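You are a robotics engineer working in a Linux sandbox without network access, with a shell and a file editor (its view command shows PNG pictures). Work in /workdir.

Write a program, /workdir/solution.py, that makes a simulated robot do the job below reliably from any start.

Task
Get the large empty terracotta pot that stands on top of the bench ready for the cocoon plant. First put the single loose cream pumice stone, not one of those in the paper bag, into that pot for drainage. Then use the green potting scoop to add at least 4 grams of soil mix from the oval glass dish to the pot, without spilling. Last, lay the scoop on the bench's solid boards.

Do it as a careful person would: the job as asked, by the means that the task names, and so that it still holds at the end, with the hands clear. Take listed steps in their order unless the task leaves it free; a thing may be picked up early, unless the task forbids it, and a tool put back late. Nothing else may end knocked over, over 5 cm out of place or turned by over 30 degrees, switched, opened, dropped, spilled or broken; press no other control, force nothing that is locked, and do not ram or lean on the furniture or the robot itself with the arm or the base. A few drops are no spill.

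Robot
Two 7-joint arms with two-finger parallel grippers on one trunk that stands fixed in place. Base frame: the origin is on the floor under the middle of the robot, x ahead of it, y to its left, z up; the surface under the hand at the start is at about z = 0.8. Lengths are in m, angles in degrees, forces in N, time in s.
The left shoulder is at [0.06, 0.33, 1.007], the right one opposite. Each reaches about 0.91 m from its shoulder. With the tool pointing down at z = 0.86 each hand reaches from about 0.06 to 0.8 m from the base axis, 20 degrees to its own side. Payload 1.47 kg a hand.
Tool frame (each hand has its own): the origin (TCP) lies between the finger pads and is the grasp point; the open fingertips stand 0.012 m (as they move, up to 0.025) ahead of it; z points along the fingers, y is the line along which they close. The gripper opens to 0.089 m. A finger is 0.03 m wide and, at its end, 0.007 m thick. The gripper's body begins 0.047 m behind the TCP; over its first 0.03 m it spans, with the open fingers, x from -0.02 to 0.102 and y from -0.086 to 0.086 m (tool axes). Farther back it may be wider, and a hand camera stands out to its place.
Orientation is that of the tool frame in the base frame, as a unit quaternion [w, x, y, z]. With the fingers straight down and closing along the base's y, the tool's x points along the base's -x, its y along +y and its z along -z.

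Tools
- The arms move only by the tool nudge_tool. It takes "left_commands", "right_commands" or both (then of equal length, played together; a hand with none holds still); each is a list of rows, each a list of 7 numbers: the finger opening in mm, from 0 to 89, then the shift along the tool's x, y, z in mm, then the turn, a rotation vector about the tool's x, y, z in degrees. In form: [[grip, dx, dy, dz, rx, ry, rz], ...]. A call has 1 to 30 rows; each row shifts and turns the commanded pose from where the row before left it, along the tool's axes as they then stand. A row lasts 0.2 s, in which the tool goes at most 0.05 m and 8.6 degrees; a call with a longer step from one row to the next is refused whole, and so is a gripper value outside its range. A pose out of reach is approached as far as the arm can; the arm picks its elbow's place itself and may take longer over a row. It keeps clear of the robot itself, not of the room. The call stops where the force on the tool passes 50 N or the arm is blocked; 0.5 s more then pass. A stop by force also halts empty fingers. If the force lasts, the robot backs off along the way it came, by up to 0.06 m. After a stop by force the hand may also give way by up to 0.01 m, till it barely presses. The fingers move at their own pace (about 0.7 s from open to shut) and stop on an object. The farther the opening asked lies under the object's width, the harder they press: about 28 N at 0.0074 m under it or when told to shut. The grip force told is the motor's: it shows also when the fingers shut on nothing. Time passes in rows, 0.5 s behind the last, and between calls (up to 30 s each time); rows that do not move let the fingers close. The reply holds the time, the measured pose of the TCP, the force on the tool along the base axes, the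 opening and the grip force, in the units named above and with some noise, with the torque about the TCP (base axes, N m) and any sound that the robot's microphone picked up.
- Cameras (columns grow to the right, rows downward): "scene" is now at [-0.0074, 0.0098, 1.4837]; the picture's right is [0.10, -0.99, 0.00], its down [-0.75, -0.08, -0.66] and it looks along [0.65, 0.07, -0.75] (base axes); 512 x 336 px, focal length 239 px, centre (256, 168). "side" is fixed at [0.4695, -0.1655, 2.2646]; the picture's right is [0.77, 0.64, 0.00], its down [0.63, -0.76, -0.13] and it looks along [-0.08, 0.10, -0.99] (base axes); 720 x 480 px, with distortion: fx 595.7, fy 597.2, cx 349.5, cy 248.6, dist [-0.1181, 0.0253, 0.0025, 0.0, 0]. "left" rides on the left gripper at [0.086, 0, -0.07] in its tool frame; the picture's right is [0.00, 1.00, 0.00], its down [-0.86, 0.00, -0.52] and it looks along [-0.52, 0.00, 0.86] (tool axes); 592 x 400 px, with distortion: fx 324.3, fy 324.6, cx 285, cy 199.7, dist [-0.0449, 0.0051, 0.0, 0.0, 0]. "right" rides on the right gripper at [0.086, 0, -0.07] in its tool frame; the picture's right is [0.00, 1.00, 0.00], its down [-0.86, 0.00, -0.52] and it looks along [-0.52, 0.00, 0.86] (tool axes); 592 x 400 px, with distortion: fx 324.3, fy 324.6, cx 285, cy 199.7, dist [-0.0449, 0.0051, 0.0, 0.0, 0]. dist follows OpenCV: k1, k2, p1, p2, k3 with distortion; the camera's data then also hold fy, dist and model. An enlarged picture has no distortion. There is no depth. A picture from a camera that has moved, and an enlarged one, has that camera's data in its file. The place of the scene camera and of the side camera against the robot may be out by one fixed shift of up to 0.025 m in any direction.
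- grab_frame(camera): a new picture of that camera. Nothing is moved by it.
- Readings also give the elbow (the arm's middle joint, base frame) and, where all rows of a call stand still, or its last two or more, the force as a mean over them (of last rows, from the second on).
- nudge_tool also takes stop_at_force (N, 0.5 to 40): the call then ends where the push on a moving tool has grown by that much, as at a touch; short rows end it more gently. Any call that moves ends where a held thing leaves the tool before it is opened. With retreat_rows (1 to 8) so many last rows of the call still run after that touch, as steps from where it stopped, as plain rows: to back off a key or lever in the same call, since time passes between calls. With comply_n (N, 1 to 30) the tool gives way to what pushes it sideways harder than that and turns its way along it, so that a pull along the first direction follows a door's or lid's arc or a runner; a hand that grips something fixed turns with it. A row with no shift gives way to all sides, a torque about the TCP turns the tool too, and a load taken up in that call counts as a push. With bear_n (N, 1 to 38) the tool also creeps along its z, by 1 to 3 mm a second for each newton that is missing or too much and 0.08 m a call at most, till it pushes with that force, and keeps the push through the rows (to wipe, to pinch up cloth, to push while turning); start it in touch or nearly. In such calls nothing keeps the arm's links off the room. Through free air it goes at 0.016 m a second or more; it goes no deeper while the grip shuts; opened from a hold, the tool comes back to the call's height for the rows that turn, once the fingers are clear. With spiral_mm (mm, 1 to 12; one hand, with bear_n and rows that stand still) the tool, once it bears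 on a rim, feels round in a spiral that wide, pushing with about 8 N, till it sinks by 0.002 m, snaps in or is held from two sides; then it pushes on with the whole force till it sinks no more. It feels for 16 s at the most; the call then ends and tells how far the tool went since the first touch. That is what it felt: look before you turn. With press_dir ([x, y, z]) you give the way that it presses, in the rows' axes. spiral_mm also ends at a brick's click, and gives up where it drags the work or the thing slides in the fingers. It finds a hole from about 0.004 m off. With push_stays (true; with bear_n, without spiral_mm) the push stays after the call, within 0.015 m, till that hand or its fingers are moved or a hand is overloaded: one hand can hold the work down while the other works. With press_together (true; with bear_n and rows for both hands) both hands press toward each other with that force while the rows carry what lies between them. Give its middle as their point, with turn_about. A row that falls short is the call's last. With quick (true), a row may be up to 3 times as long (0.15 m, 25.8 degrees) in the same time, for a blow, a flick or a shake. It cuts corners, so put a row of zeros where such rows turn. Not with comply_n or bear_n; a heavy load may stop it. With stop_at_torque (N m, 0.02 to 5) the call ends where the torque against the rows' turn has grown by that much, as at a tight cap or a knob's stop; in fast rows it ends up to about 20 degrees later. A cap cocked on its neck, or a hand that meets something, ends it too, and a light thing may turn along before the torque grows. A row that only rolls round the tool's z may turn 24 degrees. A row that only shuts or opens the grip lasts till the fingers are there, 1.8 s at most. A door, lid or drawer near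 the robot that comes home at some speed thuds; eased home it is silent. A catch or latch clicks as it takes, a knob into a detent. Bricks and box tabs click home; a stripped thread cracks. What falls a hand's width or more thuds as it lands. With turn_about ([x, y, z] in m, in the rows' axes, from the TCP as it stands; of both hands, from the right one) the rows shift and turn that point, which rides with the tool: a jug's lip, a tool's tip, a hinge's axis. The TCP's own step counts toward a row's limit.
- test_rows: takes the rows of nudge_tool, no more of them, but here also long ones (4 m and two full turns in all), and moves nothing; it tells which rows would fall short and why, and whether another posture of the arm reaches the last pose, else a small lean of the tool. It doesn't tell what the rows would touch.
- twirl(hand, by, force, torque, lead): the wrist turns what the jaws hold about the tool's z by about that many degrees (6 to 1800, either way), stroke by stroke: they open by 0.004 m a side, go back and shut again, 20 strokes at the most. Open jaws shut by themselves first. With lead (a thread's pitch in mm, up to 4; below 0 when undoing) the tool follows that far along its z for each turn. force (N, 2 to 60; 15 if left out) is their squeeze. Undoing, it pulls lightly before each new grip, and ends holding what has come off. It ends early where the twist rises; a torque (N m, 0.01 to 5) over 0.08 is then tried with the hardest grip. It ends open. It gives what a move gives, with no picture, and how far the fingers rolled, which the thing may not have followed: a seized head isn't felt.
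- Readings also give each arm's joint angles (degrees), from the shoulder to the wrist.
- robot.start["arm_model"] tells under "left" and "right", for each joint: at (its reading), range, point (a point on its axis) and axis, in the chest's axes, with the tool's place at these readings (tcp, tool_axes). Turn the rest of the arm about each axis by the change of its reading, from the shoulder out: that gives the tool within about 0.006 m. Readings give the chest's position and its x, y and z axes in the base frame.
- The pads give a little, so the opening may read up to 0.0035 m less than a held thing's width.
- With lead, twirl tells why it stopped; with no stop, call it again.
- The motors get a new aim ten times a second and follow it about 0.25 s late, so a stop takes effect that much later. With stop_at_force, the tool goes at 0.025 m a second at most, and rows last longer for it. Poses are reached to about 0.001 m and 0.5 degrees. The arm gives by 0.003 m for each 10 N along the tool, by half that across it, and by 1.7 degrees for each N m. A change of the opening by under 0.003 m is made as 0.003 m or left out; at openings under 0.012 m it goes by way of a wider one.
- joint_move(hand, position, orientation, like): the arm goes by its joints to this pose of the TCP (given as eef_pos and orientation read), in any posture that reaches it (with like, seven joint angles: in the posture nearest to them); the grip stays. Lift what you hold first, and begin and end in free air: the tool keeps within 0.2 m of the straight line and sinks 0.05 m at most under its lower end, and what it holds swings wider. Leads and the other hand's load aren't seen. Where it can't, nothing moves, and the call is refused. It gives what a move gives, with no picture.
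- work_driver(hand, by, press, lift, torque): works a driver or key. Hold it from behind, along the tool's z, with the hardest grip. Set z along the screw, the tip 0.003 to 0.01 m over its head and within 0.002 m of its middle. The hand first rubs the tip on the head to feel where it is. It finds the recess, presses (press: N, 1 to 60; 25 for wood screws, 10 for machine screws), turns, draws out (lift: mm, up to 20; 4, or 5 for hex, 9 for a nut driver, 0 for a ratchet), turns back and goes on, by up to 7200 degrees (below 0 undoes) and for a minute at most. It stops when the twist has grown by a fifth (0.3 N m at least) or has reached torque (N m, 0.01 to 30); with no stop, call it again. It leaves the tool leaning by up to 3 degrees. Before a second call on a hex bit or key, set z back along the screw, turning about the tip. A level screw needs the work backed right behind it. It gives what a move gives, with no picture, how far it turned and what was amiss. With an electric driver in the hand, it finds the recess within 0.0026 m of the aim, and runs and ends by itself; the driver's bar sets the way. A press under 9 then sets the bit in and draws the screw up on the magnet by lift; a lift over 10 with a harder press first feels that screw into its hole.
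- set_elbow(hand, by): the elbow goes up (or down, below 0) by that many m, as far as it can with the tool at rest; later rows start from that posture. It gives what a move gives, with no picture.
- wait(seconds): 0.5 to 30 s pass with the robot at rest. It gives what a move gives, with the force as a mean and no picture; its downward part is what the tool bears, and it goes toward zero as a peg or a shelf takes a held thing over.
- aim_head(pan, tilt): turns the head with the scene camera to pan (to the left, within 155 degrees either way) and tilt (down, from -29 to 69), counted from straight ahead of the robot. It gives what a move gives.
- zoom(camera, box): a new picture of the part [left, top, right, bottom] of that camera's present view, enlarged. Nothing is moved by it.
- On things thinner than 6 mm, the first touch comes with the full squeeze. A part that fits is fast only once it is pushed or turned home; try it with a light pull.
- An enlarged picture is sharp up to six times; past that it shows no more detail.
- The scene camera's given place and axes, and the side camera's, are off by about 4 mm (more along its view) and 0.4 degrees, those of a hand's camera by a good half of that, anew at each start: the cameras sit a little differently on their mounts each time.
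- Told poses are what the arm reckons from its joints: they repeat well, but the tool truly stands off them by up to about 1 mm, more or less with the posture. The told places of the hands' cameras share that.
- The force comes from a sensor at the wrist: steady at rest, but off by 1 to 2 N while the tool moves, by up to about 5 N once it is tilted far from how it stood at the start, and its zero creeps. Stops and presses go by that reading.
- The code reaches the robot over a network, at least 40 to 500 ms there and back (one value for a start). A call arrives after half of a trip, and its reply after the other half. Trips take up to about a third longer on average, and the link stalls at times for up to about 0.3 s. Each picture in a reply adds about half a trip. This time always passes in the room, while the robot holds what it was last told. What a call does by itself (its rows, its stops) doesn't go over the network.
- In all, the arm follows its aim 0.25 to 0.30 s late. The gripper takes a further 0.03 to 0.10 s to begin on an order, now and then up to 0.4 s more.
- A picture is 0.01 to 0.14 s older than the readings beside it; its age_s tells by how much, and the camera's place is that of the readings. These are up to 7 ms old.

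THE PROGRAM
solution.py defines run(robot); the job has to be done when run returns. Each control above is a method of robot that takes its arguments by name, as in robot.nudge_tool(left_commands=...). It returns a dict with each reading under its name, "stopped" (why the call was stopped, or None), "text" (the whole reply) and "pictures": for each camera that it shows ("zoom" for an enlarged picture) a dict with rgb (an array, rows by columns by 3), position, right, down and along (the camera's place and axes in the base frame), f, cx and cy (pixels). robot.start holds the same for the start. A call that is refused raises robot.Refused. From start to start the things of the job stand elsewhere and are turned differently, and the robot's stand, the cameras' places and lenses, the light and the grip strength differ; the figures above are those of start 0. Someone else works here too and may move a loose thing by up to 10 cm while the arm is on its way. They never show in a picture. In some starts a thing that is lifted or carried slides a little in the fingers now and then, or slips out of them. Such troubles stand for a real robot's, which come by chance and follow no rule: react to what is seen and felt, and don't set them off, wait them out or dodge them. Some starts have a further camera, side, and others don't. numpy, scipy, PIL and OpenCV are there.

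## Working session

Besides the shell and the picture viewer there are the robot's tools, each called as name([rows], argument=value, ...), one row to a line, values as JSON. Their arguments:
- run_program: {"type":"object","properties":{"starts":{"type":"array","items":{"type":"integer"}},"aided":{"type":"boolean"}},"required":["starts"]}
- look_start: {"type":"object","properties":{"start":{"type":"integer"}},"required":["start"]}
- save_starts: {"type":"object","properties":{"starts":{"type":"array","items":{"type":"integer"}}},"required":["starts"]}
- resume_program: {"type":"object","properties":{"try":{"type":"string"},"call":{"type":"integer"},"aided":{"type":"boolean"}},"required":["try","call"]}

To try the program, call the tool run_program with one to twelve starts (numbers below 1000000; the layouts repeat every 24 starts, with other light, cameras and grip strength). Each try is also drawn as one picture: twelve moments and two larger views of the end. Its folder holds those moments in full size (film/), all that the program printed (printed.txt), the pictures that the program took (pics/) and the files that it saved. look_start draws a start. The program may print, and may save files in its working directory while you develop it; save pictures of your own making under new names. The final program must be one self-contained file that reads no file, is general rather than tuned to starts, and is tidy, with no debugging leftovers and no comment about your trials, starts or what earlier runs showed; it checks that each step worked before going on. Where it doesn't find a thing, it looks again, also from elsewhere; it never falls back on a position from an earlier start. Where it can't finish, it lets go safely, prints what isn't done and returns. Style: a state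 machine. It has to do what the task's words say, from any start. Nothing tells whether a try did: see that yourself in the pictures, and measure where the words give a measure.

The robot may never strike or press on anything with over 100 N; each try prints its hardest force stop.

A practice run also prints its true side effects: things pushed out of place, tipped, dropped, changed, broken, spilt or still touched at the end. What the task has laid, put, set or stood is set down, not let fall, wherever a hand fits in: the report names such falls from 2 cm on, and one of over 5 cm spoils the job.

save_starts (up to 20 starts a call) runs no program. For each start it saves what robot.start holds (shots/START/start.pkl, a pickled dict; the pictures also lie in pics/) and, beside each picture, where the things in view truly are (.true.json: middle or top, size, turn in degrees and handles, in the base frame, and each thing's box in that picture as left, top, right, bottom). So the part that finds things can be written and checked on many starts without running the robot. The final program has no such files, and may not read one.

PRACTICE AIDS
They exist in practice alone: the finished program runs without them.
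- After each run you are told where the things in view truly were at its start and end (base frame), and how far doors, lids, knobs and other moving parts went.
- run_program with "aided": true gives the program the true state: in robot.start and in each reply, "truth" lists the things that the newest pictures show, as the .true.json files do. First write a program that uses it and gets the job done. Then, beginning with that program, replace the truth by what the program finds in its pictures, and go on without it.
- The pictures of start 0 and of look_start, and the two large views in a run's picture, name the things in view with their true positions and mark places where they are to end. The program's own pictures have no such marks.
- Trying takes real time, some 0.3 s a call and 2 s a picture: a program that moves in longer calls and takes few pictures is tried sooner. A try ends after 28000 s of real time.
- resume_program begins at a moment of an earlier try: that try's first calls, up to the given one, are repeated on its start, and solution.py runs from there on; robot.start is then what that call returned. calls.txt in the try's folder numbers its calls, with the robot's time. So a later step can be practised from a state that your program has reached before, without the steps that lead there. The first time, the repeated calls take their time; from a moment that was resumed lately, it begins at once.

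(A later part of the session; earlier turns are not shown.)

run_program(starts=[384,385,386,387,388,389,390,391,392,393,394,395])

```text
start 384: the program ran to its end; ended at 168 s after 95 calls; force stops 0; side effects: none; picture: runs/039_start384/film.png
truly, at the start (base frame, m): pumice stone middle [0.36, 0.382, 0.811], turned -6.0 degrees; large terracotta pot middle [0.388, -0.229, 0.849], turned -116.0 degrees; green potting scoop middle [0.402, -0.37, 0.804], turned 9.0 degrees; oval glass dish middle [0.39, 0.1, 0.826], turned -90.0 degrees; potting bench top [0.46, 0.05, 0.8], turned -90.0 degrees; cocoon plant leaf middle [0.583, 0.041, 0.805], turned -70.0 degrees; cocoon plant leaf middle [0.528, -0.028, 0.805], turned 40.0 degrees; cocoon plant leaf middle [0.572, -0.103, 0.805], turned -140.0 degrees; sprung prong of the tweezer spoon middle [0.565, 0.261, 0.805], turned to -0.0 degrees (shut 0.0, open 15.0); tweezer spoon middle [0.581, 0.285, 0.805], turned 70.0 degrees; shrivelled leaf middle [0.543, -0.182, 0.803], turned -55.0 degrees; tool drawer middle [0.416, 0.05, 0.705], slid to 0.0 (shut 0.0, open 0.32); cream glazed pot middle [0.575, -0.335, 0.858], turned -90.0 degrees
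truly, at the end (base frame, m): pumice stone middle [0.362, -0.228, 0.815], turned 143.0 degrees; large terracotta pot middle [0.388, -0.229, 0.849], turned -116.0 degrees; green potting scoop middle [0.402, -0.413, 0.804], turned 60.0 degrees; oval glass dish middle [0.39, 0.1, 0.826], turned -90.0 degrees; potting bench top [0.46, 0.05, 0.8], turned -90.0 degrees; lid middle [0.6, 0.605, 0.894], turned -90.0 degrees; pebble cup middle [0.575, -0.495, 0.838], turned -90.0 degrees; fertiliser jar middle [0.6, 0.605, 0.849], turned -90.0 degrees; cream glazed pot middle [0.575, -0.335, 0.858], turned -90.0 degrees; fertiliser saucer middle [0.625, 0.44, 0.809], turned -90.0 degrees; kitchen scale tare button middle [0.509, 0.74, 0.819], slid to -0.0 (shut 0.0, open 0.002); moisture meter middle [0.675, -0.668, 0.813], turned -90.0 degrees; tweezer spoon middle [0.581, 0.285, 0.805], turned 70.0 degrees; pot saucer middle [0.575, -0.71, 0.81], turned -90.0 degrees; sprung prong of the tweezer spoon middle [0.565, 0.261, 0.805], turned to -0.0 degrees (shut 0.0, open 15.0)
truly, parts that move: sprung prong of the tweezer spoon turns from 0 (shut) to 15 (open) degrees: -0 at the start, -0 to -0 on the way, -0 at the end; tool drawer slides from 0 (shut) to 320 (open) mm: 0 at the start, 0 to 0 on the way, 0 at the end; kitchen scale tare button slides from 0 (shut) to 2 (open) mm: -0 at the start, -0 to -0 on the way, -0 at the end; label drawer slides from 0 (shut) to 320 (open) mm: 0 at the start, 0 to 0 on the way, 0 at the end; cloth drawer slides from 0 (shut) to 320 (open) mm: 0 at the start, 0 to 0 on the way, 0 at the end
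Done: the stone and the soil mix are in the pot, and the scoop lies on the bench.

start 385: the program ran to its end; ended at 142 s after 86 calls; force stops 0; side effects: none; picture: runs/039_start385/film.png
truly, at the start (base frame, m): pumice stone middle [0.357, 0.313, 0.811], turned -39.0 degrees; large terracotta pot middle [0.408, -0.222, 0.849], turned 143.0 degrees; green potting scoop middle [0.343, -0.392, 0.804], turned -148.0 degrees; oval glass dish middle [0.361, 0.105, 0.826], turned -88.0 degrees; potting bench top [0.46, 0.05, 0.8], turned -90.0 degrees; cream glazed pot middle [0.575, -0.335, 0.858], turned -90.0 degrees; cocoon plant leaf middle [0.528, -0.028, 0.805], turned 40.0 degrees; shrivelled leaf middle [0.543, -0.182, 0.803], turned -55.0 degrees; cocoon plant leaf middle [0.583, 0.041, 0.805], turned -70.0 degrees; pebble cup middle [0.575, -0.495, 0.838], turned -90.0 degrees; cocoon plant leaf middle [0.572, -0.103, 0.805], turned -140.0 degrees
truly, at the end (base frame, m): pumice stone middle [0.422, -0.227, 0.815], turned -158.0 degrees; large terracotta pot middle [0.408, -0.222, 0.849], turned 143.0 degrees; green potting scoop middle [0.362, -0.42, 0.804], turned 60.0 degrees; oval glass dish middle [0.361, 0.105, 0.826], turned -88.0 degrees; potting bench top [0.46, 0.05, 0.8], turned -90.0 degrees; lid middle [0.6, 0.605, 0.894], turned -90.0 degrees; pebble cup middle [0.575, -0.495, 0.838], turned -90.0 degrees; fertiliser jar middle [0.6, 0.605, 0.849], turned -90.0 degrees; cream glazed pot middle [0.575, -0.335, 0.858], turned -90.0 degrees; fertiliser saucer middle [0.625, 0.44, 0.809], turned -90.0 degrees; kitchen scale tare button middle [0.509, 0.74, 0.819], slid to -0.0 (shut 0.0, open 0.002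); moisture meter middle [0.675, -0.668, 0.813], turned -90.0 degrees; tweezer spoon middle [0.581, 0.285, 0.805], turned 70.0 degrees; pot saucer middle [0.575, -0.71, 0.81], turned -90.0 degrees; sprung prong of the tweezer spoon middle [0.565, 0.261, 0.805], turned to -0.0 degrees (shut 0.0, open 15.0)
truly, parts that move: sprung prong of the tweezer spoon turns from 0 (shut) to 15 (open) degrees: -0 at the start, -0 to -0 on the way, -0 at the end; kitchen scale tare button slides from 0 (shut) to 2 (open) mm: -0 at the start, -0 to -0 on the way, -0 at the end; label drawer slides from 0 (shut) to 320 (open) mm: 0 at the start, 0 to 0 on the way, 0 at the end; tool drawer slides from 0 (shut) to 320 (open) mm: 0 at the start, 0 to 0 on the way, 0 at the end; cloth drawer slides from 0 (shut) to 320 (open) mm: 0 at the start, 0 to 0 on the way, 0 at the end
Done: the stone and the soil mix are in the pot, and the scoop lies on the bench.

start 386: the program ran to its end; ended at 145 s after 85 calls; force stops 0; side effects: none; picture: runs/039_start386/film.png
truly, at the start (base frame, m): pumice stone middle [0.346, 0.275, 0.811], turned -63.0 degrees; large terracotta pot middle [0.45, -0.2, 0.849], turned -90.0 degrees; green potting scoop middle [0.341, -0.435, 0.804], turned -72.0 degrees; oval glass dish middle [0.44, 0.05, 0.826], turned -90.0 degrees; potting bench top [0.51, 0.0, 0.8], turned -90.0 degrees; cocoon plant leaf middle [0.578, -0.078, 0.805], turned 40.0 degrees; cocoon plant leaf middle [0.633, -0.009, 0.805], turned -70.0 degrees; tool drawer middle [0.466, 0.0, 0.705], slid to 0.0 (shut 0.0, open 0.32); sprung prong of the tweezer spoon middle [0.615, 0.211, 0.805], turned to -0.0 degrees (shut 0.0, open 15.0); cocoon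 plant leaf middle [0.622, -0.153, 0.805], turned -140.0 degrees; tweezer spoon middle [0.631, 0.235, 0.805], turned 70.0 degrees; shrivelled leaf middle [0.593, -0.232, 0.803], turned -55.0 degrees
truly, at the end (base frame, m): pumice stone middle [0.447, -0.201, 0.817], turned -78.0 degrees; large terracotta pot middle [0.45, -0.2, 0.849], turned -90.0 degrees; green potting scoop middle [0.372, -0.463, 0.804], turned 60.0 degrees; oval glass dish middle [0.44, 0.05, 0.826], turned -90.0 degrees; potting bench top [0.51, 0.0, 0.8], turned -90.0 degrees; lid middle [0.65, 0.555, 0.894], turned -90.0 degrees; pebble cup middle [0.625, -0.545, 0.838], turned -90.0 degrees; cream glazed pot middle [0.625, -0.385, 0.858], turned -90.0 degrees; fertiliser jar middle [0.65, 0.555, 0.849], turned -90.0 degrees; kitchen scale tare button middle [0.559, 0.69, 0.819], slid to -0.0 (shut 0.0, open 0.002); fertiliser saucer middle [0.675, 0.39, 0.809], turned -90.0 degrees
truly, parts that move: tool drawer slides from 0 (shut) to 320 (open) mm: 0 at the start, 0 to 0 on the way, 0 at the end; sprung prong of the tweezer spoon turns from 0 (shut) to 15 (open) degrees: -0 at the start, -0 to -0 on the way, -0 at the end; kitchen scale tare button slides from 0 (shut) to 2 (open) mm: -0 at the start, -0 to -0 on the way, -0 at the end; label drawer slides from 0 (shut) to 320 (open) mm: 0 at the start, 0 to 0 on the way, 0 at the end; cloth drawer slides from 0 (shut) to 320 (open) mm: 0 at the start, 0 to 0 on the way, 0 at the end
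Done: the stone and the soil mix are in the pot, and the scoop lies on the bench.

start 387: the program ran to its end; ended at 170 s after 85 calls; force stops 0; side effects: none; picture: runs/039_start387/film.png
truly, at the start (base frame, m): pumice stone middle [0.517, 0.529, 0.811], turned -99.0 degrees; large terracotta pot middle [0.371, -0.214, 0.849], turned 37.0 degrees; green potting scoop middle [0.425, -0.437, 0.804], turned 32.0 degrees; oval glass dish middle [0.44, 0.1, 0.826], turned -90.0 degrees; potting bench top [0.51, 0.05, 0.8], turned -90.0 degrees; cocoon plant leaf middle [0.578, -0.028, 0.805], turned 40.0 degrees; cocoon plant leaf middle [0.633, 0.041, 0.805], turned -70.0 degrees
truly, at the end (base frame, m): pumice stone middle [0.384, -0.202, 0.818], turned -122.0 degrees; large terracotta pot middle [0.371, -0.214, 0.849], turned 37.0 degrees; green potting scoop middle [0.427, -0.436, 0.804], turned 120.0 degrees; oval glass dish middle [0.44, 0.1, 0.826], turned -90.0 degrees; potting bench top [0.51, 0.05, 0.8], turned -90.0 degrees; lid middle [0.65, 0.605, 0.894], turned -90.0 degrees; pebble cup middle [0.625, -0.495, 0.838], turned -90.0 degrees; fertiliser jar middle [0.65, 0.605, 0.849], turned -90.0 degrees; cream glazed pot middle [0.625, -0.335, 0.858], turned -90.0 degrees; fertiliser saucer middle [0.675, 0.44, 0.809], turned -90.0 degrees; kitchen scale tare button middle [0.559, 0.74, 0.819], slid to -0.0 (shut 0.0, open 0.002)
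truly, parts that move: kitchen scale tare button slides from 0 (shut) to 2 (open) mm: -0 at the start, -0 to -0 on the way, -0 at the end; label drawer slides from 0 (shut) to 320 (open) mm: 0 at the start, 0 to 0 on the way, 0 at the end; sprung prong of the tweezer spoon turns from 0 (shut) to 15 (open) degrees: -0 at the start, -0 to -0 on the way, -0 at the end; tool drawer slides from 0 (shut) to 320 (open) mm: 0 at the start, 0 to 0 on the way, 0 at the end; cloth drawer slides from 0 (shut) to 320 (open) mm: 0 at the start, 0 to 0 on the way, 0 at the end
Done: the stone and the soil mix are in the pot, and the scoop lies on the bench.

start 388: the program ran to its end; ended at 133 s after 85 calls; force stops 0; side effects: none; picture: runs/039_start388/film.png
truly, at the start (base frame, m): pumice stone middle [0.514, 0.363, 0.811], turned 177.0 degrees; large terracotta pot middle [0.418, -0.123, 0.849], turned -176.0 degrees; green potting scoop middle [0.349, -0.296, 0.804], turned 155.0 degrees; oval glass dish middle [0.398, 0.137, 0.826], turned -89.0 degrees; potting bench top [0.51, 0.05, 0.8], turned -90.0 degrees; cream glazed pot middle [0.625, -0.335, 0.858], turned -90.0 degrees; shrivelled leaf middle [0.593, -0.182, 0.803], turned -55.0 degrees; cocoon plant leaf middle [0.622, -0.103, 0.805], turned -140.0 degrees; cocoon plant leaf middle [0.578, -0.027, 0.805], turned 40.0 degrees; pebble cup middle [0.625, -0.495, 0.838], turned -90.0 degrees
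truly, at the end (base frame, m): pumice stone middle [0.439, -0.105, 0.815], turned 149.0 degrees; large terracotta pot middle [0.418, -0.123, 0.849], turned -176.0 degrees; green potting scoop middle [0.381, -0.358, 0.804], turned 60.0 degrees; oval glass dish middle [0.398, 0.137, 0.826], turned -89.0 degrees; potting bench top [0.51, 0.05, 0.8], turned -90.0 degrees; lid middle [0.65, 0.605, 0.894], turned -90.0 degrees; pebble cup middle [0.625, -0.495, 0.838], turned -90.0 degrees; fertiliser jar middle [0.65, 0.605, 0.849], turned -90.0 degrees; cream glazed pot middle [0.625, -0.335, 0.858], turned -90.0 degrees; fertiliser saucer middle [0.675, 0.44, 0.809], turned -90.0 degrees; kitchen scale tare button middle [0.559, 0.74, 0.819], slid to -0.0 (shut 0.0, open 0.002)
truly, parts that move: kitchen scale tare button slides from 0 (shut) to 2 (open) mm: -0 at the start, -0 to -0 on the way, -0 at the end; tool drawer slides from 0 (shut) to 320 (open) mm: 0 at the start, 0 to 0 on the way, 0 at the end; sprung prong of the tweezer spoon turns from 0 (shut) to 15 (open) degrees: -0 at the start, -0 to -0 on the way, -0 at the end; label drawer slides from 0 (shut) to 320 (open) mm: 0 at the start, 0 to 0 on the way, 0 at the end; cloth drawer slides from 0 (shut) to 320 (open) mm: 0 at the start, 0 to 0 on the way, 0 at the end; dial turns from 0 (shut) to 355 (open) degrees: 0 at the start, 0 to 0 on the way, 0 at the end
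Done: the stone and the soil mix are in the pot, and the scoop lies on the bench.

start 389: the program ran to its end; ended at 174 s after 104 calls; force stops 0; side effects: none; picture: runs/039_start389/film.png
truly, at the start (base frame, m): pumice stone middle [0.286, 0.346, 0.811], turned 179.0 degrees; large terracotta pot middle [0.359, -0.159, 0.849], turned 82.0 degrees; green potting scoop middle [0.329, -0.382, 0.804], turned 8.0 degrees; oval glass dish middle [0.324, 0.122, 0.826], turned -104.0 degrees; potting bench top [0.46, 0.05, 0.8], turned -90.0 degrees; cocoon plant leaf middle [0.528, -0.027, 0.805], turned 40.0 degrees; cocoon plant leaf middle [0.583, 0.041, 0.805], turned -70.0 degrees
truly, at the end (base frame, m): pumice stone middle [0.391, -0.15, 0.816], turned -163.0 degrees; large terracotta pot middle [0.359, -0.159, 0.849], turned 82.0 degrees; green potting scoop middle [0.374, -0.441, 0.804], turned 60.0 degrees; oval glass dish middle [0.324, 0.122, 0.826], turned -104.0 degrees; potting bench top [0.46, 0.05, 0.8], turned -90.0 degrees; lid middle [0.6, 0.605, 0.894], turned -90.0 degrees; pebble cup middle [0.575, -0.495, 0.838], turned -90.0 degrees; fertiliser jar middle [0.6, 0.605, 0.849], turned -90.0 degrees; cream glazed pot middle [0.575, -0.335, 0.858], turned -90.0 degrees; fertiliser saucer middle [0.625, 0.44, 0.809], turned -90.0 degrees; kitchen scale tare button middle [0.509, 0.74, 0.819], slid to -0.0 (shut 0.0, open 0.002); tweezer spoon middle [0.581, 0.285, 0.805], turned 70.0 degrees; moisture meter middle [0.675, -0.668, 0.813], turned -90.0 degrees; pot saucer middle [0.575, -0.71, 0.81], turned -90.0 degrees; sprung prong of the tweezer spoon middle [0.565, 0.261, 0.805], turned to -0.0 degrees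 (shut 0.0, open 15.0)
truly, parts that move: sprung prong of the tweezer spoon turns from 0 (shut) to 15 (open) degrees: -0 at the start, -0 to -0 on the way, -0 at the end; kitchen scale tare button slides from 0 (shut) to 2 (open) mm: -0 at the start, -0 to -0 on the way, -0 at the end; label drawer slides from 0 (shut) to 320 (open) mm: 0 at the start, 0 to 0 on the way, 0 at the end; tool drawer slides from 0 (shut) to 320 (open) mm: 0 at the start, 0 to 0 on the way, 0 at the end; cloth drawer slides from 0 (shut) to 320 (open) mm: 0 at the start, 0 to 0 on the way, 0 at the end
lay_scoop: the right hand lost what it held
Done: the stone and the soil mix are in the pot, and the scoop lies on the bench.

start 390: the program ran to its end; ended at 250 s after 137 calls; force stops 0; side effects: big spoon was dropped, not set down; green potting scoop was let fall 10 cm into its place; picture: runs/039_start390/film.png
truly, at the start (base frame, m): pumice stone middle [0.468, 0.358, 0.811], turned 89.0 degrees; large terracotta pot middle [0.471, -0.194, 0.849], turned -80.0 degrees; green potting scoop middle [0.395, -0.336, 0.804], turned -19.0 degrees; oval glass dish middle [0.369, 0.105, 0.826], turned -80.0 degrees; potting bench top [0.51, 0.05, 0.8], turned -90.0 degrees; cream glazed pot middle [0.625, -0.335, 0.858], turned -90.0 degrees; shrivelled leaf middle [0.593, -0.182, 0.803], turned -55.0 degrees; cocoon plant leaf middle [0.578, -0.028, 0.805], turned 40.0 degrees; cocoon plant leaf middle [0.633, 0.041, 0.805], turned -70.0 degrees; cocoon plant leaf middle [0.622, -0.103, 0.805], turned -140.0 degrees; pebble cup middle [0.625, -0.495, 0.838], turned -90.0 degrees; sprung prong of the tweezer spoon middle [0.615, 0.261, 0.805],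 turned to -0.0 degrees (shut 0.0, open 15.0)
truly, at the end (base frame, m): pumice stone middle [0.469, -0.193, 0.817], turned 31.0 degrees; large terracotta pot middle [0.471, -0.194, 0.849], turned -80.0 degrees; green potting scoop middle [0.534, -0.256, 0.873], turned 118.0 degrees; oval glass dish middle [0.369, 0.105, 0.826], turned -80.0 degrees; potting bench top [0.51, 0.05, 0.8], turned -90.0 degrees; lid middle [0.65, 0.605, 0.894], turned -90.0 degrees; pebble cup middle [0.625, -0.495, 0.838], turned -90.0 degrees; fertiliser jar middle [0.65, 0.605, 0.849], turned -90.0 degrees; cream glazed pot middle [0.625, -0.335, 0.858], turned -90.0 degrees; fertiliser saucer middle [0.675, 0.44, 0.809], turned -90.0 degrees; kitchen scale tare button middle [0.559, 0.74, 0.819], slid to -0.0 (shut 0.0, open 0.002)
truly, parts that move: sprung prong of the tweezer spoon turns from 0 (shut) to 15 (open) degrees: -0 at the start, -0 to -0 on the way, -0 at the end; kitchen scale tare button slides from 0 (shut) to 2 (open) mm: -0 at the start, -0 to -0 on the way, -0 at the end; label drawer slides from 0 (shut) to 320 (open) mm: 0 at the start, 0 to 0 on the way, 0 at the end; tool drawer slides from 0 (shut) to 320 (open) mm: 0 at the start, 0 to 0 on the way, 0 at the end; cloth drawer slides from 0 (shut) to 320 (open) mm: 0 at the start, 0 to 0 on the way, 0 at the end
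pour: the right hand lost what it held
fetch_scoop: the place is out of the right hand's reach
fetch_scoop: the place is out of the right hand's reach
fetch_scoop: the place is out of the right hand's reach
fetch_scoop: the place is out of the right hand's reach
fetch_scoop: the place is out of the right hand's reach
fetch_scoop: the place is out of the right hand's reach
fetch_scoop: the place is out of the right hand's reach
Not done: the scoop has not been laid on the boards.

start 391: the program ran to its end; ended at 184 s after 111 calls; force stops 0; side effects: big spoon was dropped, not set down; green potting scoop was let fall 9 cm into its place; picture: runs/039_start391/film.png
truly, at the start (base frame, m): pumice stone middle [0.337, 0.402, 0.811], turned -177.0 degrees; large terracotta pot middle [0.387, -0.175, 0.849], turned 113.0 degrees; green potting scoop middle [0.453, -0.374, 0.804], turned 50.0 degrees; oval glass dish middle [0.44, 0.15, 0.826], turned -90.0 degrees; potting bench top [0.51, 0.1, 0.8], turned -90.0 degrees; cocoon plant leaf middle [0.578, 0.022, 0.805], turned 40.0 degrees; cocoon plant leaf middle [0.633, 0.091, 0.805], turned -70.0 degrees
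truly, at the end (base frame, m): pumice stone middle [0.399, -0.206, 0.816], turned -135.0 degrees; large terracotta pot middle [0.387, -0.175, 0.849], turned 113.0 degrees; green potting scoop middle [0.436, -0.361, 0.804], turned 60.0 degrees; oval glass dish middle [0.44, 0.15, 0.826], turned -90.0 degrees; potting bench top [0.51, 0.1, 0.8], turned -90.0 degrees; lid middle [0.65, 0.655, 0.894], turned -90.0 degrees; pebble cup middle [0.625, -0.445, 0.838], turned -90.0 degrees; fertiliser jar middle [0.65, 0.655, 0.849], turned -90.0 degrees; cream glazed pot middle [0.625, -0.285, 0.858], turned -90.0 degrees; fertiliser saucer middle [0.675, 0.49, 0.809], turned -90.0 degrees; pot saucer middle [0.625, -0.66, 0.81], turned -90.0 degrees; tweezer spoon middle [0.631, 0.335, 0.805], turned 70.0 degrees; sprung prong of the tweezer spoon middle [0.615, 0.311, 0.805], turned to -0.0 degrees (shut 0.0, open 15.0)
truly, parts that move: sprung prong of the tweezer spoon turns from 0 (shut) to 15 (open) degrees: -0 at the start, -0 to -0 on the way, -0 at the end; label drawer slides from 0 (shut) to 320 (open) mm: 0 at the start, 0 to 0 on the way, 0 at the end; tool drawer slides from 0 (shut) to 320 (open) mm: 0 at the start, 0 to 0 on the way, 0 at the end; kitchen scale tare button slides from 0 (shut) to 2 (open) mm: -0 at the start, -0 to -0 on the way, -0 at the end; cloth drawer slides from 0 (shut) to 320 (open) mm: 0 at the start, 0 to 0 on the way, 0 at the end; meter needle turns from -48 (shut) to 48 (open) degrees: -46 at the start, -46 to -46 on the way, -46 at the end
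pick_scoop: the right hand lost what it held
Done: the stone and the soil mix are in the pot, and the scoop lies on the bench.

start 392: the program ran to its end; ended at 180 s after 86 calls; force stops 0; side effects: none; picture: runs/039_start392/film.png
truly, at the start (base frame, m): pumice stone middle [0.534, 0.436, 0.811], turned 17.0 degrees; large terracotta pot middle [0.4, -0.15, 0.849], turned -90.0 degrees; green potting scoop middle [0.4, -0.41, 0.804], turned -135.0 degrees; oval glass dish middle [0.368, 0.12, 0.826], turned 86.0 degrees; potting bench top [0.46, 0.05, 0.8], turned -90.0 degrees; cocoon plant leaf middle [0.528, -0.028, 0.805], turned 40.0 degrees; cocoon plant leaf middle [0.583, 0.041, 0.805], turned -70.0 degrees; sprung prong of the tweezer spoon middle [0.565, 0.261, 0.805], turned to -0.0 degrees (shut 0.0, open 15.0); tweezer spoon middle [0.581, 0.285, 0.805], turned 70.0 degrees; tool drawer middle [0.416, 0.05, 0.705], slid to 0.0 (shut 0.0, open 0.32); cocoon plant leaf middle [0.572, -0.103, 0.805], turned -140.0 degrees
truly, at the end (base frame, m): pumice stone middle [0.397, -0.122, 0.816], turned 70.0 degrees; large terracotta pot middle [0.4, -0.15, 0.849], turned -90.0 degrees; green potting scoop middle [0.402, -0.436, 0.804], turned 60.0 degrees; oval glass dish middle [0.368, 0.12, 0.826], turned 86.0 degrees; potting bench top [0.46, 0.05, 0.8], turned -90.0 degrees; lid middle [0.6, 0.605, 0.894], turned -90.0 degrees; pebble cup middle [0.575, -0.495, 0.838], turned -90.0 degrees; fertiliser jar middle [0.6, 0.605, 0.849], turned -90.0 degrees; cream glazed pot middle [0.575, -0.335, 0.858], turned -90.0 degrees; fertiliser saucer middle [0.625, 0.44, 0.809], turned -90.0 degrees; kitchen scale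 tare button middle [0.509, 0.74, 0.819], slid to -0.0 (shut 0.0, open 0.002); moisture meter middle [0.675, -0.668, 0.813], turned -90.0 degrees; tweezer spoon middle [0.581, 0.285, 0.805], turned 70.0 degrees; pot saucer middle [0.575, -0.71, 0.81], turned -90.0 degrees; sprung prong of the tweezer spoon middle [0.565, 0.261, 0.805], turned to -0.0 degrees (shut 0.0, open 15.0)
truly, parts that move: sprung prong of the tweezer spoon turns from 0 (shut) to 15 (open) degrees: -0 at the start, -0 to -0 on the way, -0 at the end; tool drawer slides from 0 (shut) to 320 (open) mm: 0 at the start, 0 to 0 on the way, 0 at the end; kitchen scale tare button slides from 0 (shut) to 2 (open) mm: -0 at the start, -0 to -0 on the way, -0 at the end; label drawer slides from 0 (shut) to 320 (open) mm: 0 at the start, 0 to 0 on the way, 0 at the end; cloth drawer slides from 0 (shut) to 320 (open) mm: 0 at the start, 0 to 0 on the way, 0 at the end
Done: the stone and the soil mix are in the pot, and the scoop lies on the bench.

start 393: the program ran to its end; ended at 137 s after 85 calls; force stops 0; side effects: none; picture: runs/039_start393/film.png
truly, at the start (base frame, m): pumice stone middle [0.534, 0.181, 0.811], turned 48.0 degrees; large terracotta pot middle [0.339, -0.145, 0.849], turned 70.0 degrees; green potting scoop middle [0.318, -0.29, 0.804], turned -179.0 degrees; oval glass dish middle [0.319, 0.122, 0.826], turned 97.0 degrees; potting bench top [0.46, 0.05, 0.8], turned -90.0 degrees; cocoon plant leaf middle [0.528, -0.027, 0.805], turned 40.0 degrees; cocoon plant leaf middle [0.583, 0.041, 0.805], turned -70.0 degrees
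truly, at the end (base frame, m): pumice stone middle [0.312, -0.154, 0.816], turned -167.0 degrees; large terracotta pot middle [0.339, -0.145, 0.849], turned 70.0 degrees; green potting scoop middle [0.333, -0.336, 0.804], turned 60.0 degrees; oval glass dish middle [0.319, 0.122, 0.826], turned 97.0 degrees; potting bench top [0.46, 0.05, 0.8], turned -90.0 degrees; lid middle [0.6, 0.605, 0.894], turned -90.0 degrees; pebble cup middle [0.575, -0.495, 0.838], turned -90.0 degrees; fertiliser jar middle [0.6, 0.605, 0.849], turned -90.0 degrees; cream glazed pot middle [0.575, -0.335, 0.858], turned -90.0 degrees; fertiliser saucer middle [0.625, 0.44, 0.809], turned -90.0 degrees; kitchen scale tare button middle [0.509, 0.74, 0.819], slid to -0.0 (shut 0.0, open 0.002); moisture meter middle [0.675, -0.668, 0.813], turned -90.0 degrees; tweezer spoon middle [0.581, 0.285, 0.805], turned 70.0 degrees; pot saucer middle [0.575, -0.71, 0.81], turned -90.0 degrees; sprung prong of the tweezer spoon middle [0.565, 0.261, 0.805], turned to -0.0 degrees (shut 0.0, open 15.0)
truly, parts that move: kitchen scale tare button slides from 0 (shut) to 2 (open) mm: -0 at the start, -0 to -0 on the way, -0 at the end; sprung prong of the tweezer spoon turns from 0 (shut) to 15 (open) degrees: -0 at the start, -0 to -0 on the way, -0 at the end; tool drawer slides from 0 (shut) to 320 (open) mm: 0 at the start, 0 to 0 on the way, 0 at the end; cloth drawer slides from 0 (shut) to 320 (open) mm: 0 at the start, 0 to 0 on the way, 0 at the end
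Done: the stone and the soil mix are in the pot, and the scoop lies on the bench.

start 394: the program ran to its end; ended at 216 s after 103 calls; force stops 0; side effects: none; picture: runs/039_start394/film.png
truly, at the start (base frame, m): pumice stone middle [0.52, 0.449, 0.811], turned -158.0 degrees; large terracotta pot middle [0.423, -0.209, 0.849], turned 23.0 degrees; green potting scoop middle [0.332, -0.459, 0.804], turned -97.0 degrees; oval glass dish middle [0.39, 0.05, 0.826], turned -90.0 degrees; potting bench top [0.46, 0.0, 0.8], turned -90.0 degrees; cocoon plant leaf middle [0.528, -0.078, 0.805], turned 40.0 degrees; cocoon plant leaf middle [0.583, -0.009, 0.805], turned -70.0 degrees; sprung prong of the tweezer spoon middle [0.565, 0.211, 0.805], turned to -0.0 degrees (shut 0.0, open 15.0); tool drawer middle [0.416, 0.0, 0.705], slid to 0.0 (shut 0.0, open 0.32); cocoon plant leaf middle [0.572, -0.153, 0.805], turned -140.0 degrees; tweezer spoon middle [0.581, 0.235, 0.805], turned 70.0 degrees; shrivelled leaf middle [0.543, -0.232, 0.803], turned -55.0 degrees
truly, at the end (base frame, m): pumice stone middle [0.424, -0.211, 0.818], turned 38.0 degrees; large terracotta pot middle [0.423, -0.209, 0.849], turned 23.0 degrees; green potting scoop middle [0.332, -0.469, 0.804], turned 60.0 degrees; oval glass dish middle [0.39, 0.05, 0.826], turned -90.0 degrees; potting bench top [0.46, 0.0, 0.8], turned -90.0 degrees; lid middle [0.6, 0.555, 0.894], turned -90.0 degrees; pebble cup middle [0.575, -0.545, 0.838], turned -90.0 degrees; cream glazed pot middle [0.575, -0.385, 0.858], turned -90.0 degrees; fertiliser jar middle [0.6, 0.555, 0.849], turned -90.0 degrees; kitchen scale tare button middle [0.509, 0.69, 0.819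], slid to -0.0 (shut 0.0, open 0.002); fertiliser saucer middle [0.625, 0.39, 0.809], turned -90.0 degrees; moisture meter middle [0.675, -0.718, 0.813], turned -90.0 degrees
truly, parts that move: sprung prong of the tweezer spoon turns from 0 (shut) to 15 (open) degrees: -0 at the start, -0 to -0 on the way, -0 at the end; tool drawer slides from 0 (shut) to 320 (open) mm: 0 at the start, 0 to 0 on the way, 0 at the end; kitchen scale tare button slides from 0 (shut) to 2 (open) mm: -0 at the start, -0 to -0 on the way, -0 at the end; label drawer slides from 0 (shut) to 320 (open) mm: 0 at the start, 0 to 0 on the way, 0 at the end; cloth drawer slides from 0 (shut) to 320 (open) mm: 0 at the start, 0 to 0 on the way, 0 at the end
pick_scoop: the right hand lost what it held
Done: the stone and the soil mix are in the pot, and the scoop lies on the bench.

start 395: the program ran to its end; ended at 153 s after 85 calls; force stops 0; side effects: none; picture: runs/039_start395/film.png
truly, at the start (base frame, m): pumice stone middle [0.512, 0.251, 0.811], turned -129.0 degrees; large terracotta pot middle [0.364, -0.155, 0.849], turned 37.0 degrees; green potting scoop middle [0.297, -0.418, 0.804], turned 106.0 degrees; oval glass dish middle [0.352, 0.081, 0.826], turned -180.0 degrees; potting bench top [0.46, 0.0, 0.8], turned -90.0 degrees; cocoon plant leaf middle [0.528, -0.078, 0.805], turned 40.0 degrees; cocoon plant leaf middle [0.583, -0.009, 0.805], turned -70.0 degrees; sprung prong of the tweezer spoon middle [0.565, 0.211, 0.805], turned to -0.0 degrees (shut 0.0, open 15.0); tool drawer middle [0.416, 0.0, 0.705], slid to 0.0 (shut 0.0, open 0.32); cocoon plant leaf middle [0.572, -0.153, 0.805], turned -140.0 degrees; tweezer spoon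 middle [0.581, 0.235, 0.805], turned 70.0 degrees; shrivelled leaf middle [0.543, -0.232, 0.803], turned -55.0 degrees; cream glazed pot middle [0.575, -0.385, 0.858], turned -90.0 degrees
truly, at the end (base frame, m): pumice stone middle [0.378, -0.158, 0.818], turned -93.0 degrees; large terracotta pot middle [0.364, -0.155, 0.849], turned 37.0 degrees; green potting scoop middle [0.328, -0.463, 0.804], turned 60.0 degrees; oval glass dish middle [0.352, 0.081, 0.826], turned -180.0 degrees; potting bench top [0.46, 0.0, 0.8], turned -90.0 degrees; lid middle [0.6, 0.555, 0.894], turned -90.0 degrees; pebble cup middle [0.575, -0.545, 0.838], turned -90.0 degrees; cream glazed pot middle [0.575, -0.385, 0.858], turned -90.0 degrees; fertiliser jar middle [0.6, 0.555, 0.849], turned -90.0 degrees; kitchen scale tare button middle [0.509, 0.69, 0.819], slid to -0.0 (shut 0.0, open 0.002); fertiliser saucer middle [0.625, 0.39, 0.809], turned -90.0 degrees; moisture meter middle [0.675, -0.718, 0.813], turned -90.0 degrees
truly, parts that move: sprung prong of the tweezer spoon turns from 0 (shut) to 15 (open) degrees: -0 at the start, -0 to -0 on the way, -0 at the end; tool drawer slides from 0 (shut) to 320 (open) mm: 0 at the start, 0 to 0 on the way, 0 at the end; kitchen scale tare button slides from 0 (shut) to 2 (open) mm: -0 at the start, -0 to -0 on the way, -0 at the end; label drawer slides from 0 (shut) to 320 (open) mm: 0 at the start, 0 to 0 on the way, 0 at the end; cloth drawer slides from 0 (shut) to 320 (open) mm: 0 at the start, 0 to 0 on the way, 0 at the end
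Done: the stone and the soil mix are in the pot, and the scoop lies on the bench.
```

View /workdir/runs/039_start390/film.png

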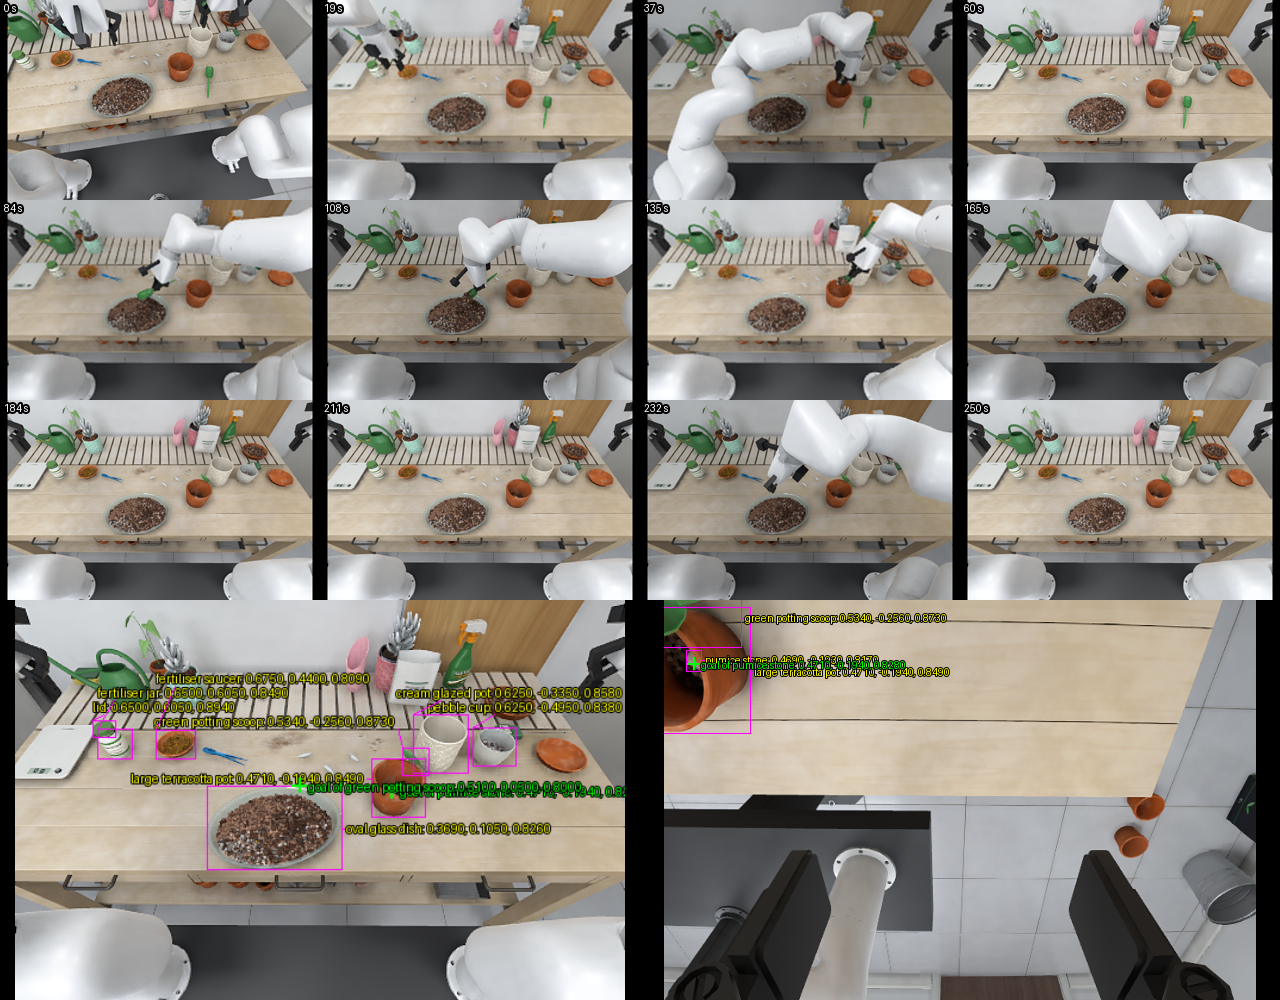

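View /workdir/runs/039_start391/film.png

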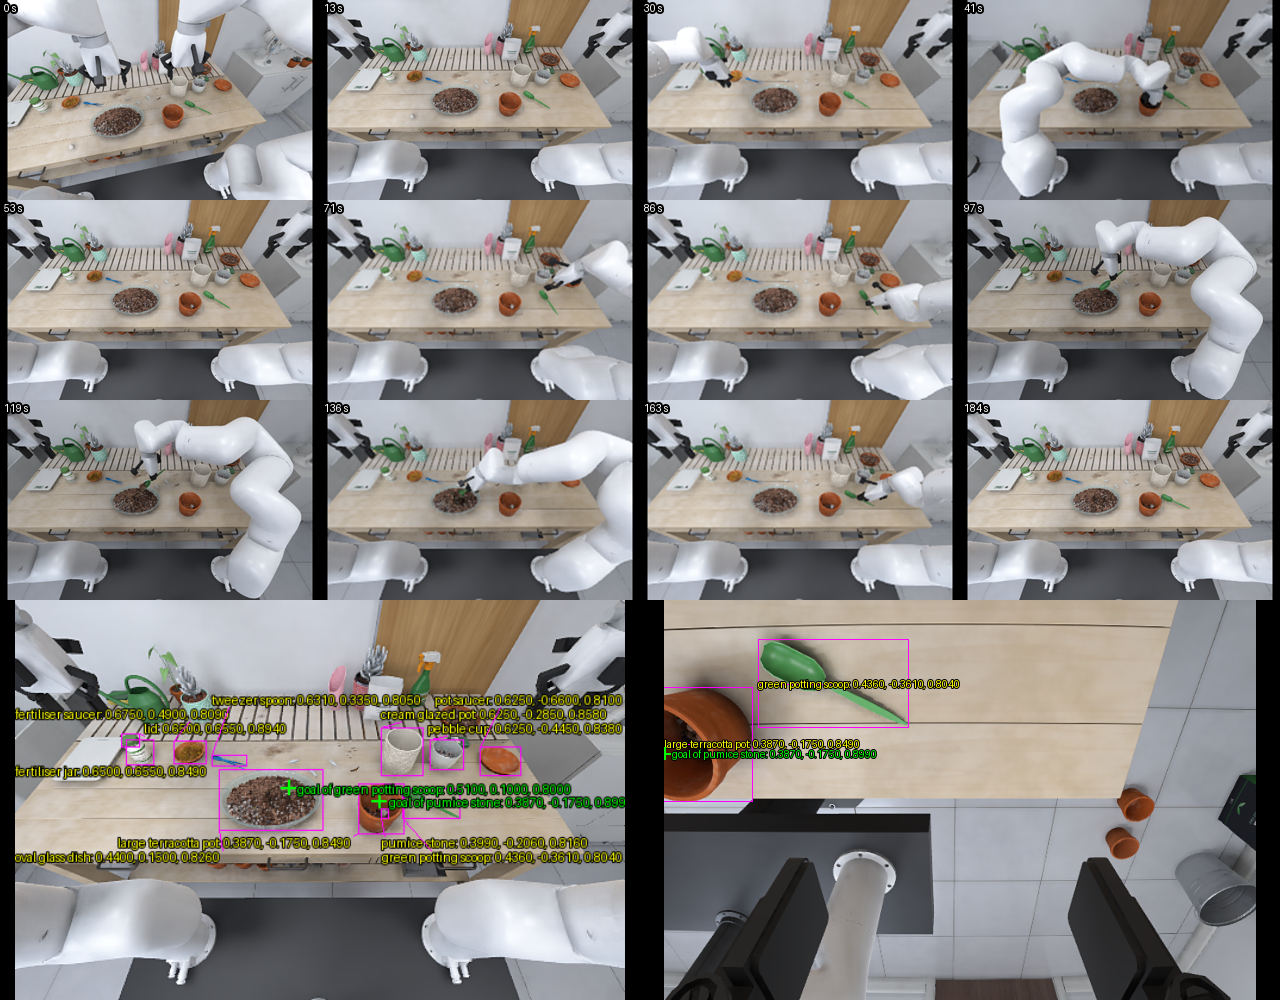

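```bash
cd /workdir; cmp solution.py dev/final_b.py && echo same; ls runs/039_start390 runs/039_start390/pics runs/039_start390/film; cut -c1-170 runs/039_start390/calls.txt | sed -n 55,110p
```

```text
same
runs/039_start390:
calls.txt
film
film.png
pics
printed.txt
solution.py

runs/039_start390/film:
00_0s.png
01_19s.png
02_37s.png
03_60s.png
04_84s.png
05_108s.png
06_135s.png
07_165s.png
08_184s.png
09_211s.png
10_232s.png
11_250s.png

runs/039_start390/pics:
000_left.json
000_left.png
000_right.json
000_right.png
000_scene.json
000_scene.png
000_side.json
000_side.png
005_scene.json
005_scene.png
007_right.json
007_right.png
009_scene.json
009_scene.png
010_zoom.json
010_zoom.png
015_left.json
015_left.png
017_left.json
017_left.png
027_left.json
027_left.png
040_left.json
040_left.png
041_left.json
041_left.png
044_scene.json
044_scene.png
049_right.json
049_right.png
051_right.json
051_right.png
062_right.json
062_right.png
064_scene.json
064_scene.png
069_right.json
069_right.png
073_right.json
073_right.png
074_right.json
074_right.png
076_scene.json
076_scene.png
081_right.json
081_right.png
085_right.json
085_right.png
089_right.json
089_right.png
090_right.json
090_right.png
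094_right.json
094_right.png
100_scene.json
100_scene.png
103_right.json
103_right.png
105_right.json
105_right.png
106_scene.json
106_scene.png
108_scene.json
108_scene.png
111_right.json
111_right.png
113_right.json
113_right.png
115_scene.json
115_scene.png
117_scene.json
117_scene.png
120_right.json
120_right.png
122_right.json
122_right.png
123_scene.json
123_scene.png
125_scene.json
125_scene.png
128_right.json
128_right.png
130_right.json
130_right.png
131_scene.json
131_scene.png
133_scene.json
133_scene.png
136_right.json
136_right.png
138_right.json
138_right.png
139_scene.json
139_scene.png
141_scene.json
141_scene.png
144_right.json
144_right.png
146_right.json
146_right.png
147_scene.json
147_scene.png
149_scene.json
149_scene.png
152_right.json
152_right.png
154_right.json
154_right.png
155_scene.json
155_scene.png
157_scene.json
157_scene.png
55 96.8 s nudge_tool
56 97.1 s grab_frame
57 104.1 s nudge_tool
58 105.6 s nudge_tool
59 105.9 s grab_frame
60 106.3 s grab_frame
61 108.1 s nudge_tool
62 108.5 s grab_frame
63 109.9 s nudge_tool
64 116.4 s nudge_tool
65 119.4 s nudge_tool
66 119.6 s grab_frame
67 126.6 s nudge_tool
68 128.2 s nudge_tool
69 128.4 s grab_frame
70 130.2 s nudge_tool
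71 135.0 s nudge_tool
72 135.2 s grab_frame
73 135.6 s grab_frame
74 142.1 s nudge_tool
75 146.7 s nudge_tool
76 147.0 s grab_frame
77 150.9 s nudge_tool
78 152.5 s nudge_tool
79 153.7 s nudge_tool
80 156.7 s joint_move
81 156.9 s grab_frame
82 159.6 s nudge_tool
83 162.0 s joint_move
84 162.2 s grab_frame
85 164.8 s joint_move
86 165.1 s grab_frame
87 165.5 s grab_frame
88 169.4 s joint_move
89 169.9 s grab_frame
90 173.3 s nudge_tool
91 175.7 s joint_move
92 175.9 s grab_frame
93 178.6 s joint_move
94 178.8 s grab_frame
95 179.2 s grab_frame
96 183.4 s joint_move
97 183.7 s grab_frame
98 187.1 s nudge_tool
99 189.5 s joint_move
100 189.7 s grab_frame
101 192.3 s joint_move
102 192.5 s grab_frame
103 192.9 s grab_frame
104 196.8 s joint_move
105 197.1 s grab_frame
106 200.5 s nudge_tool
107 202.9 s joint_move
108 203.1 s grab_frame
109 204.9 s joint_move
110 205.1 s grab_frame
```

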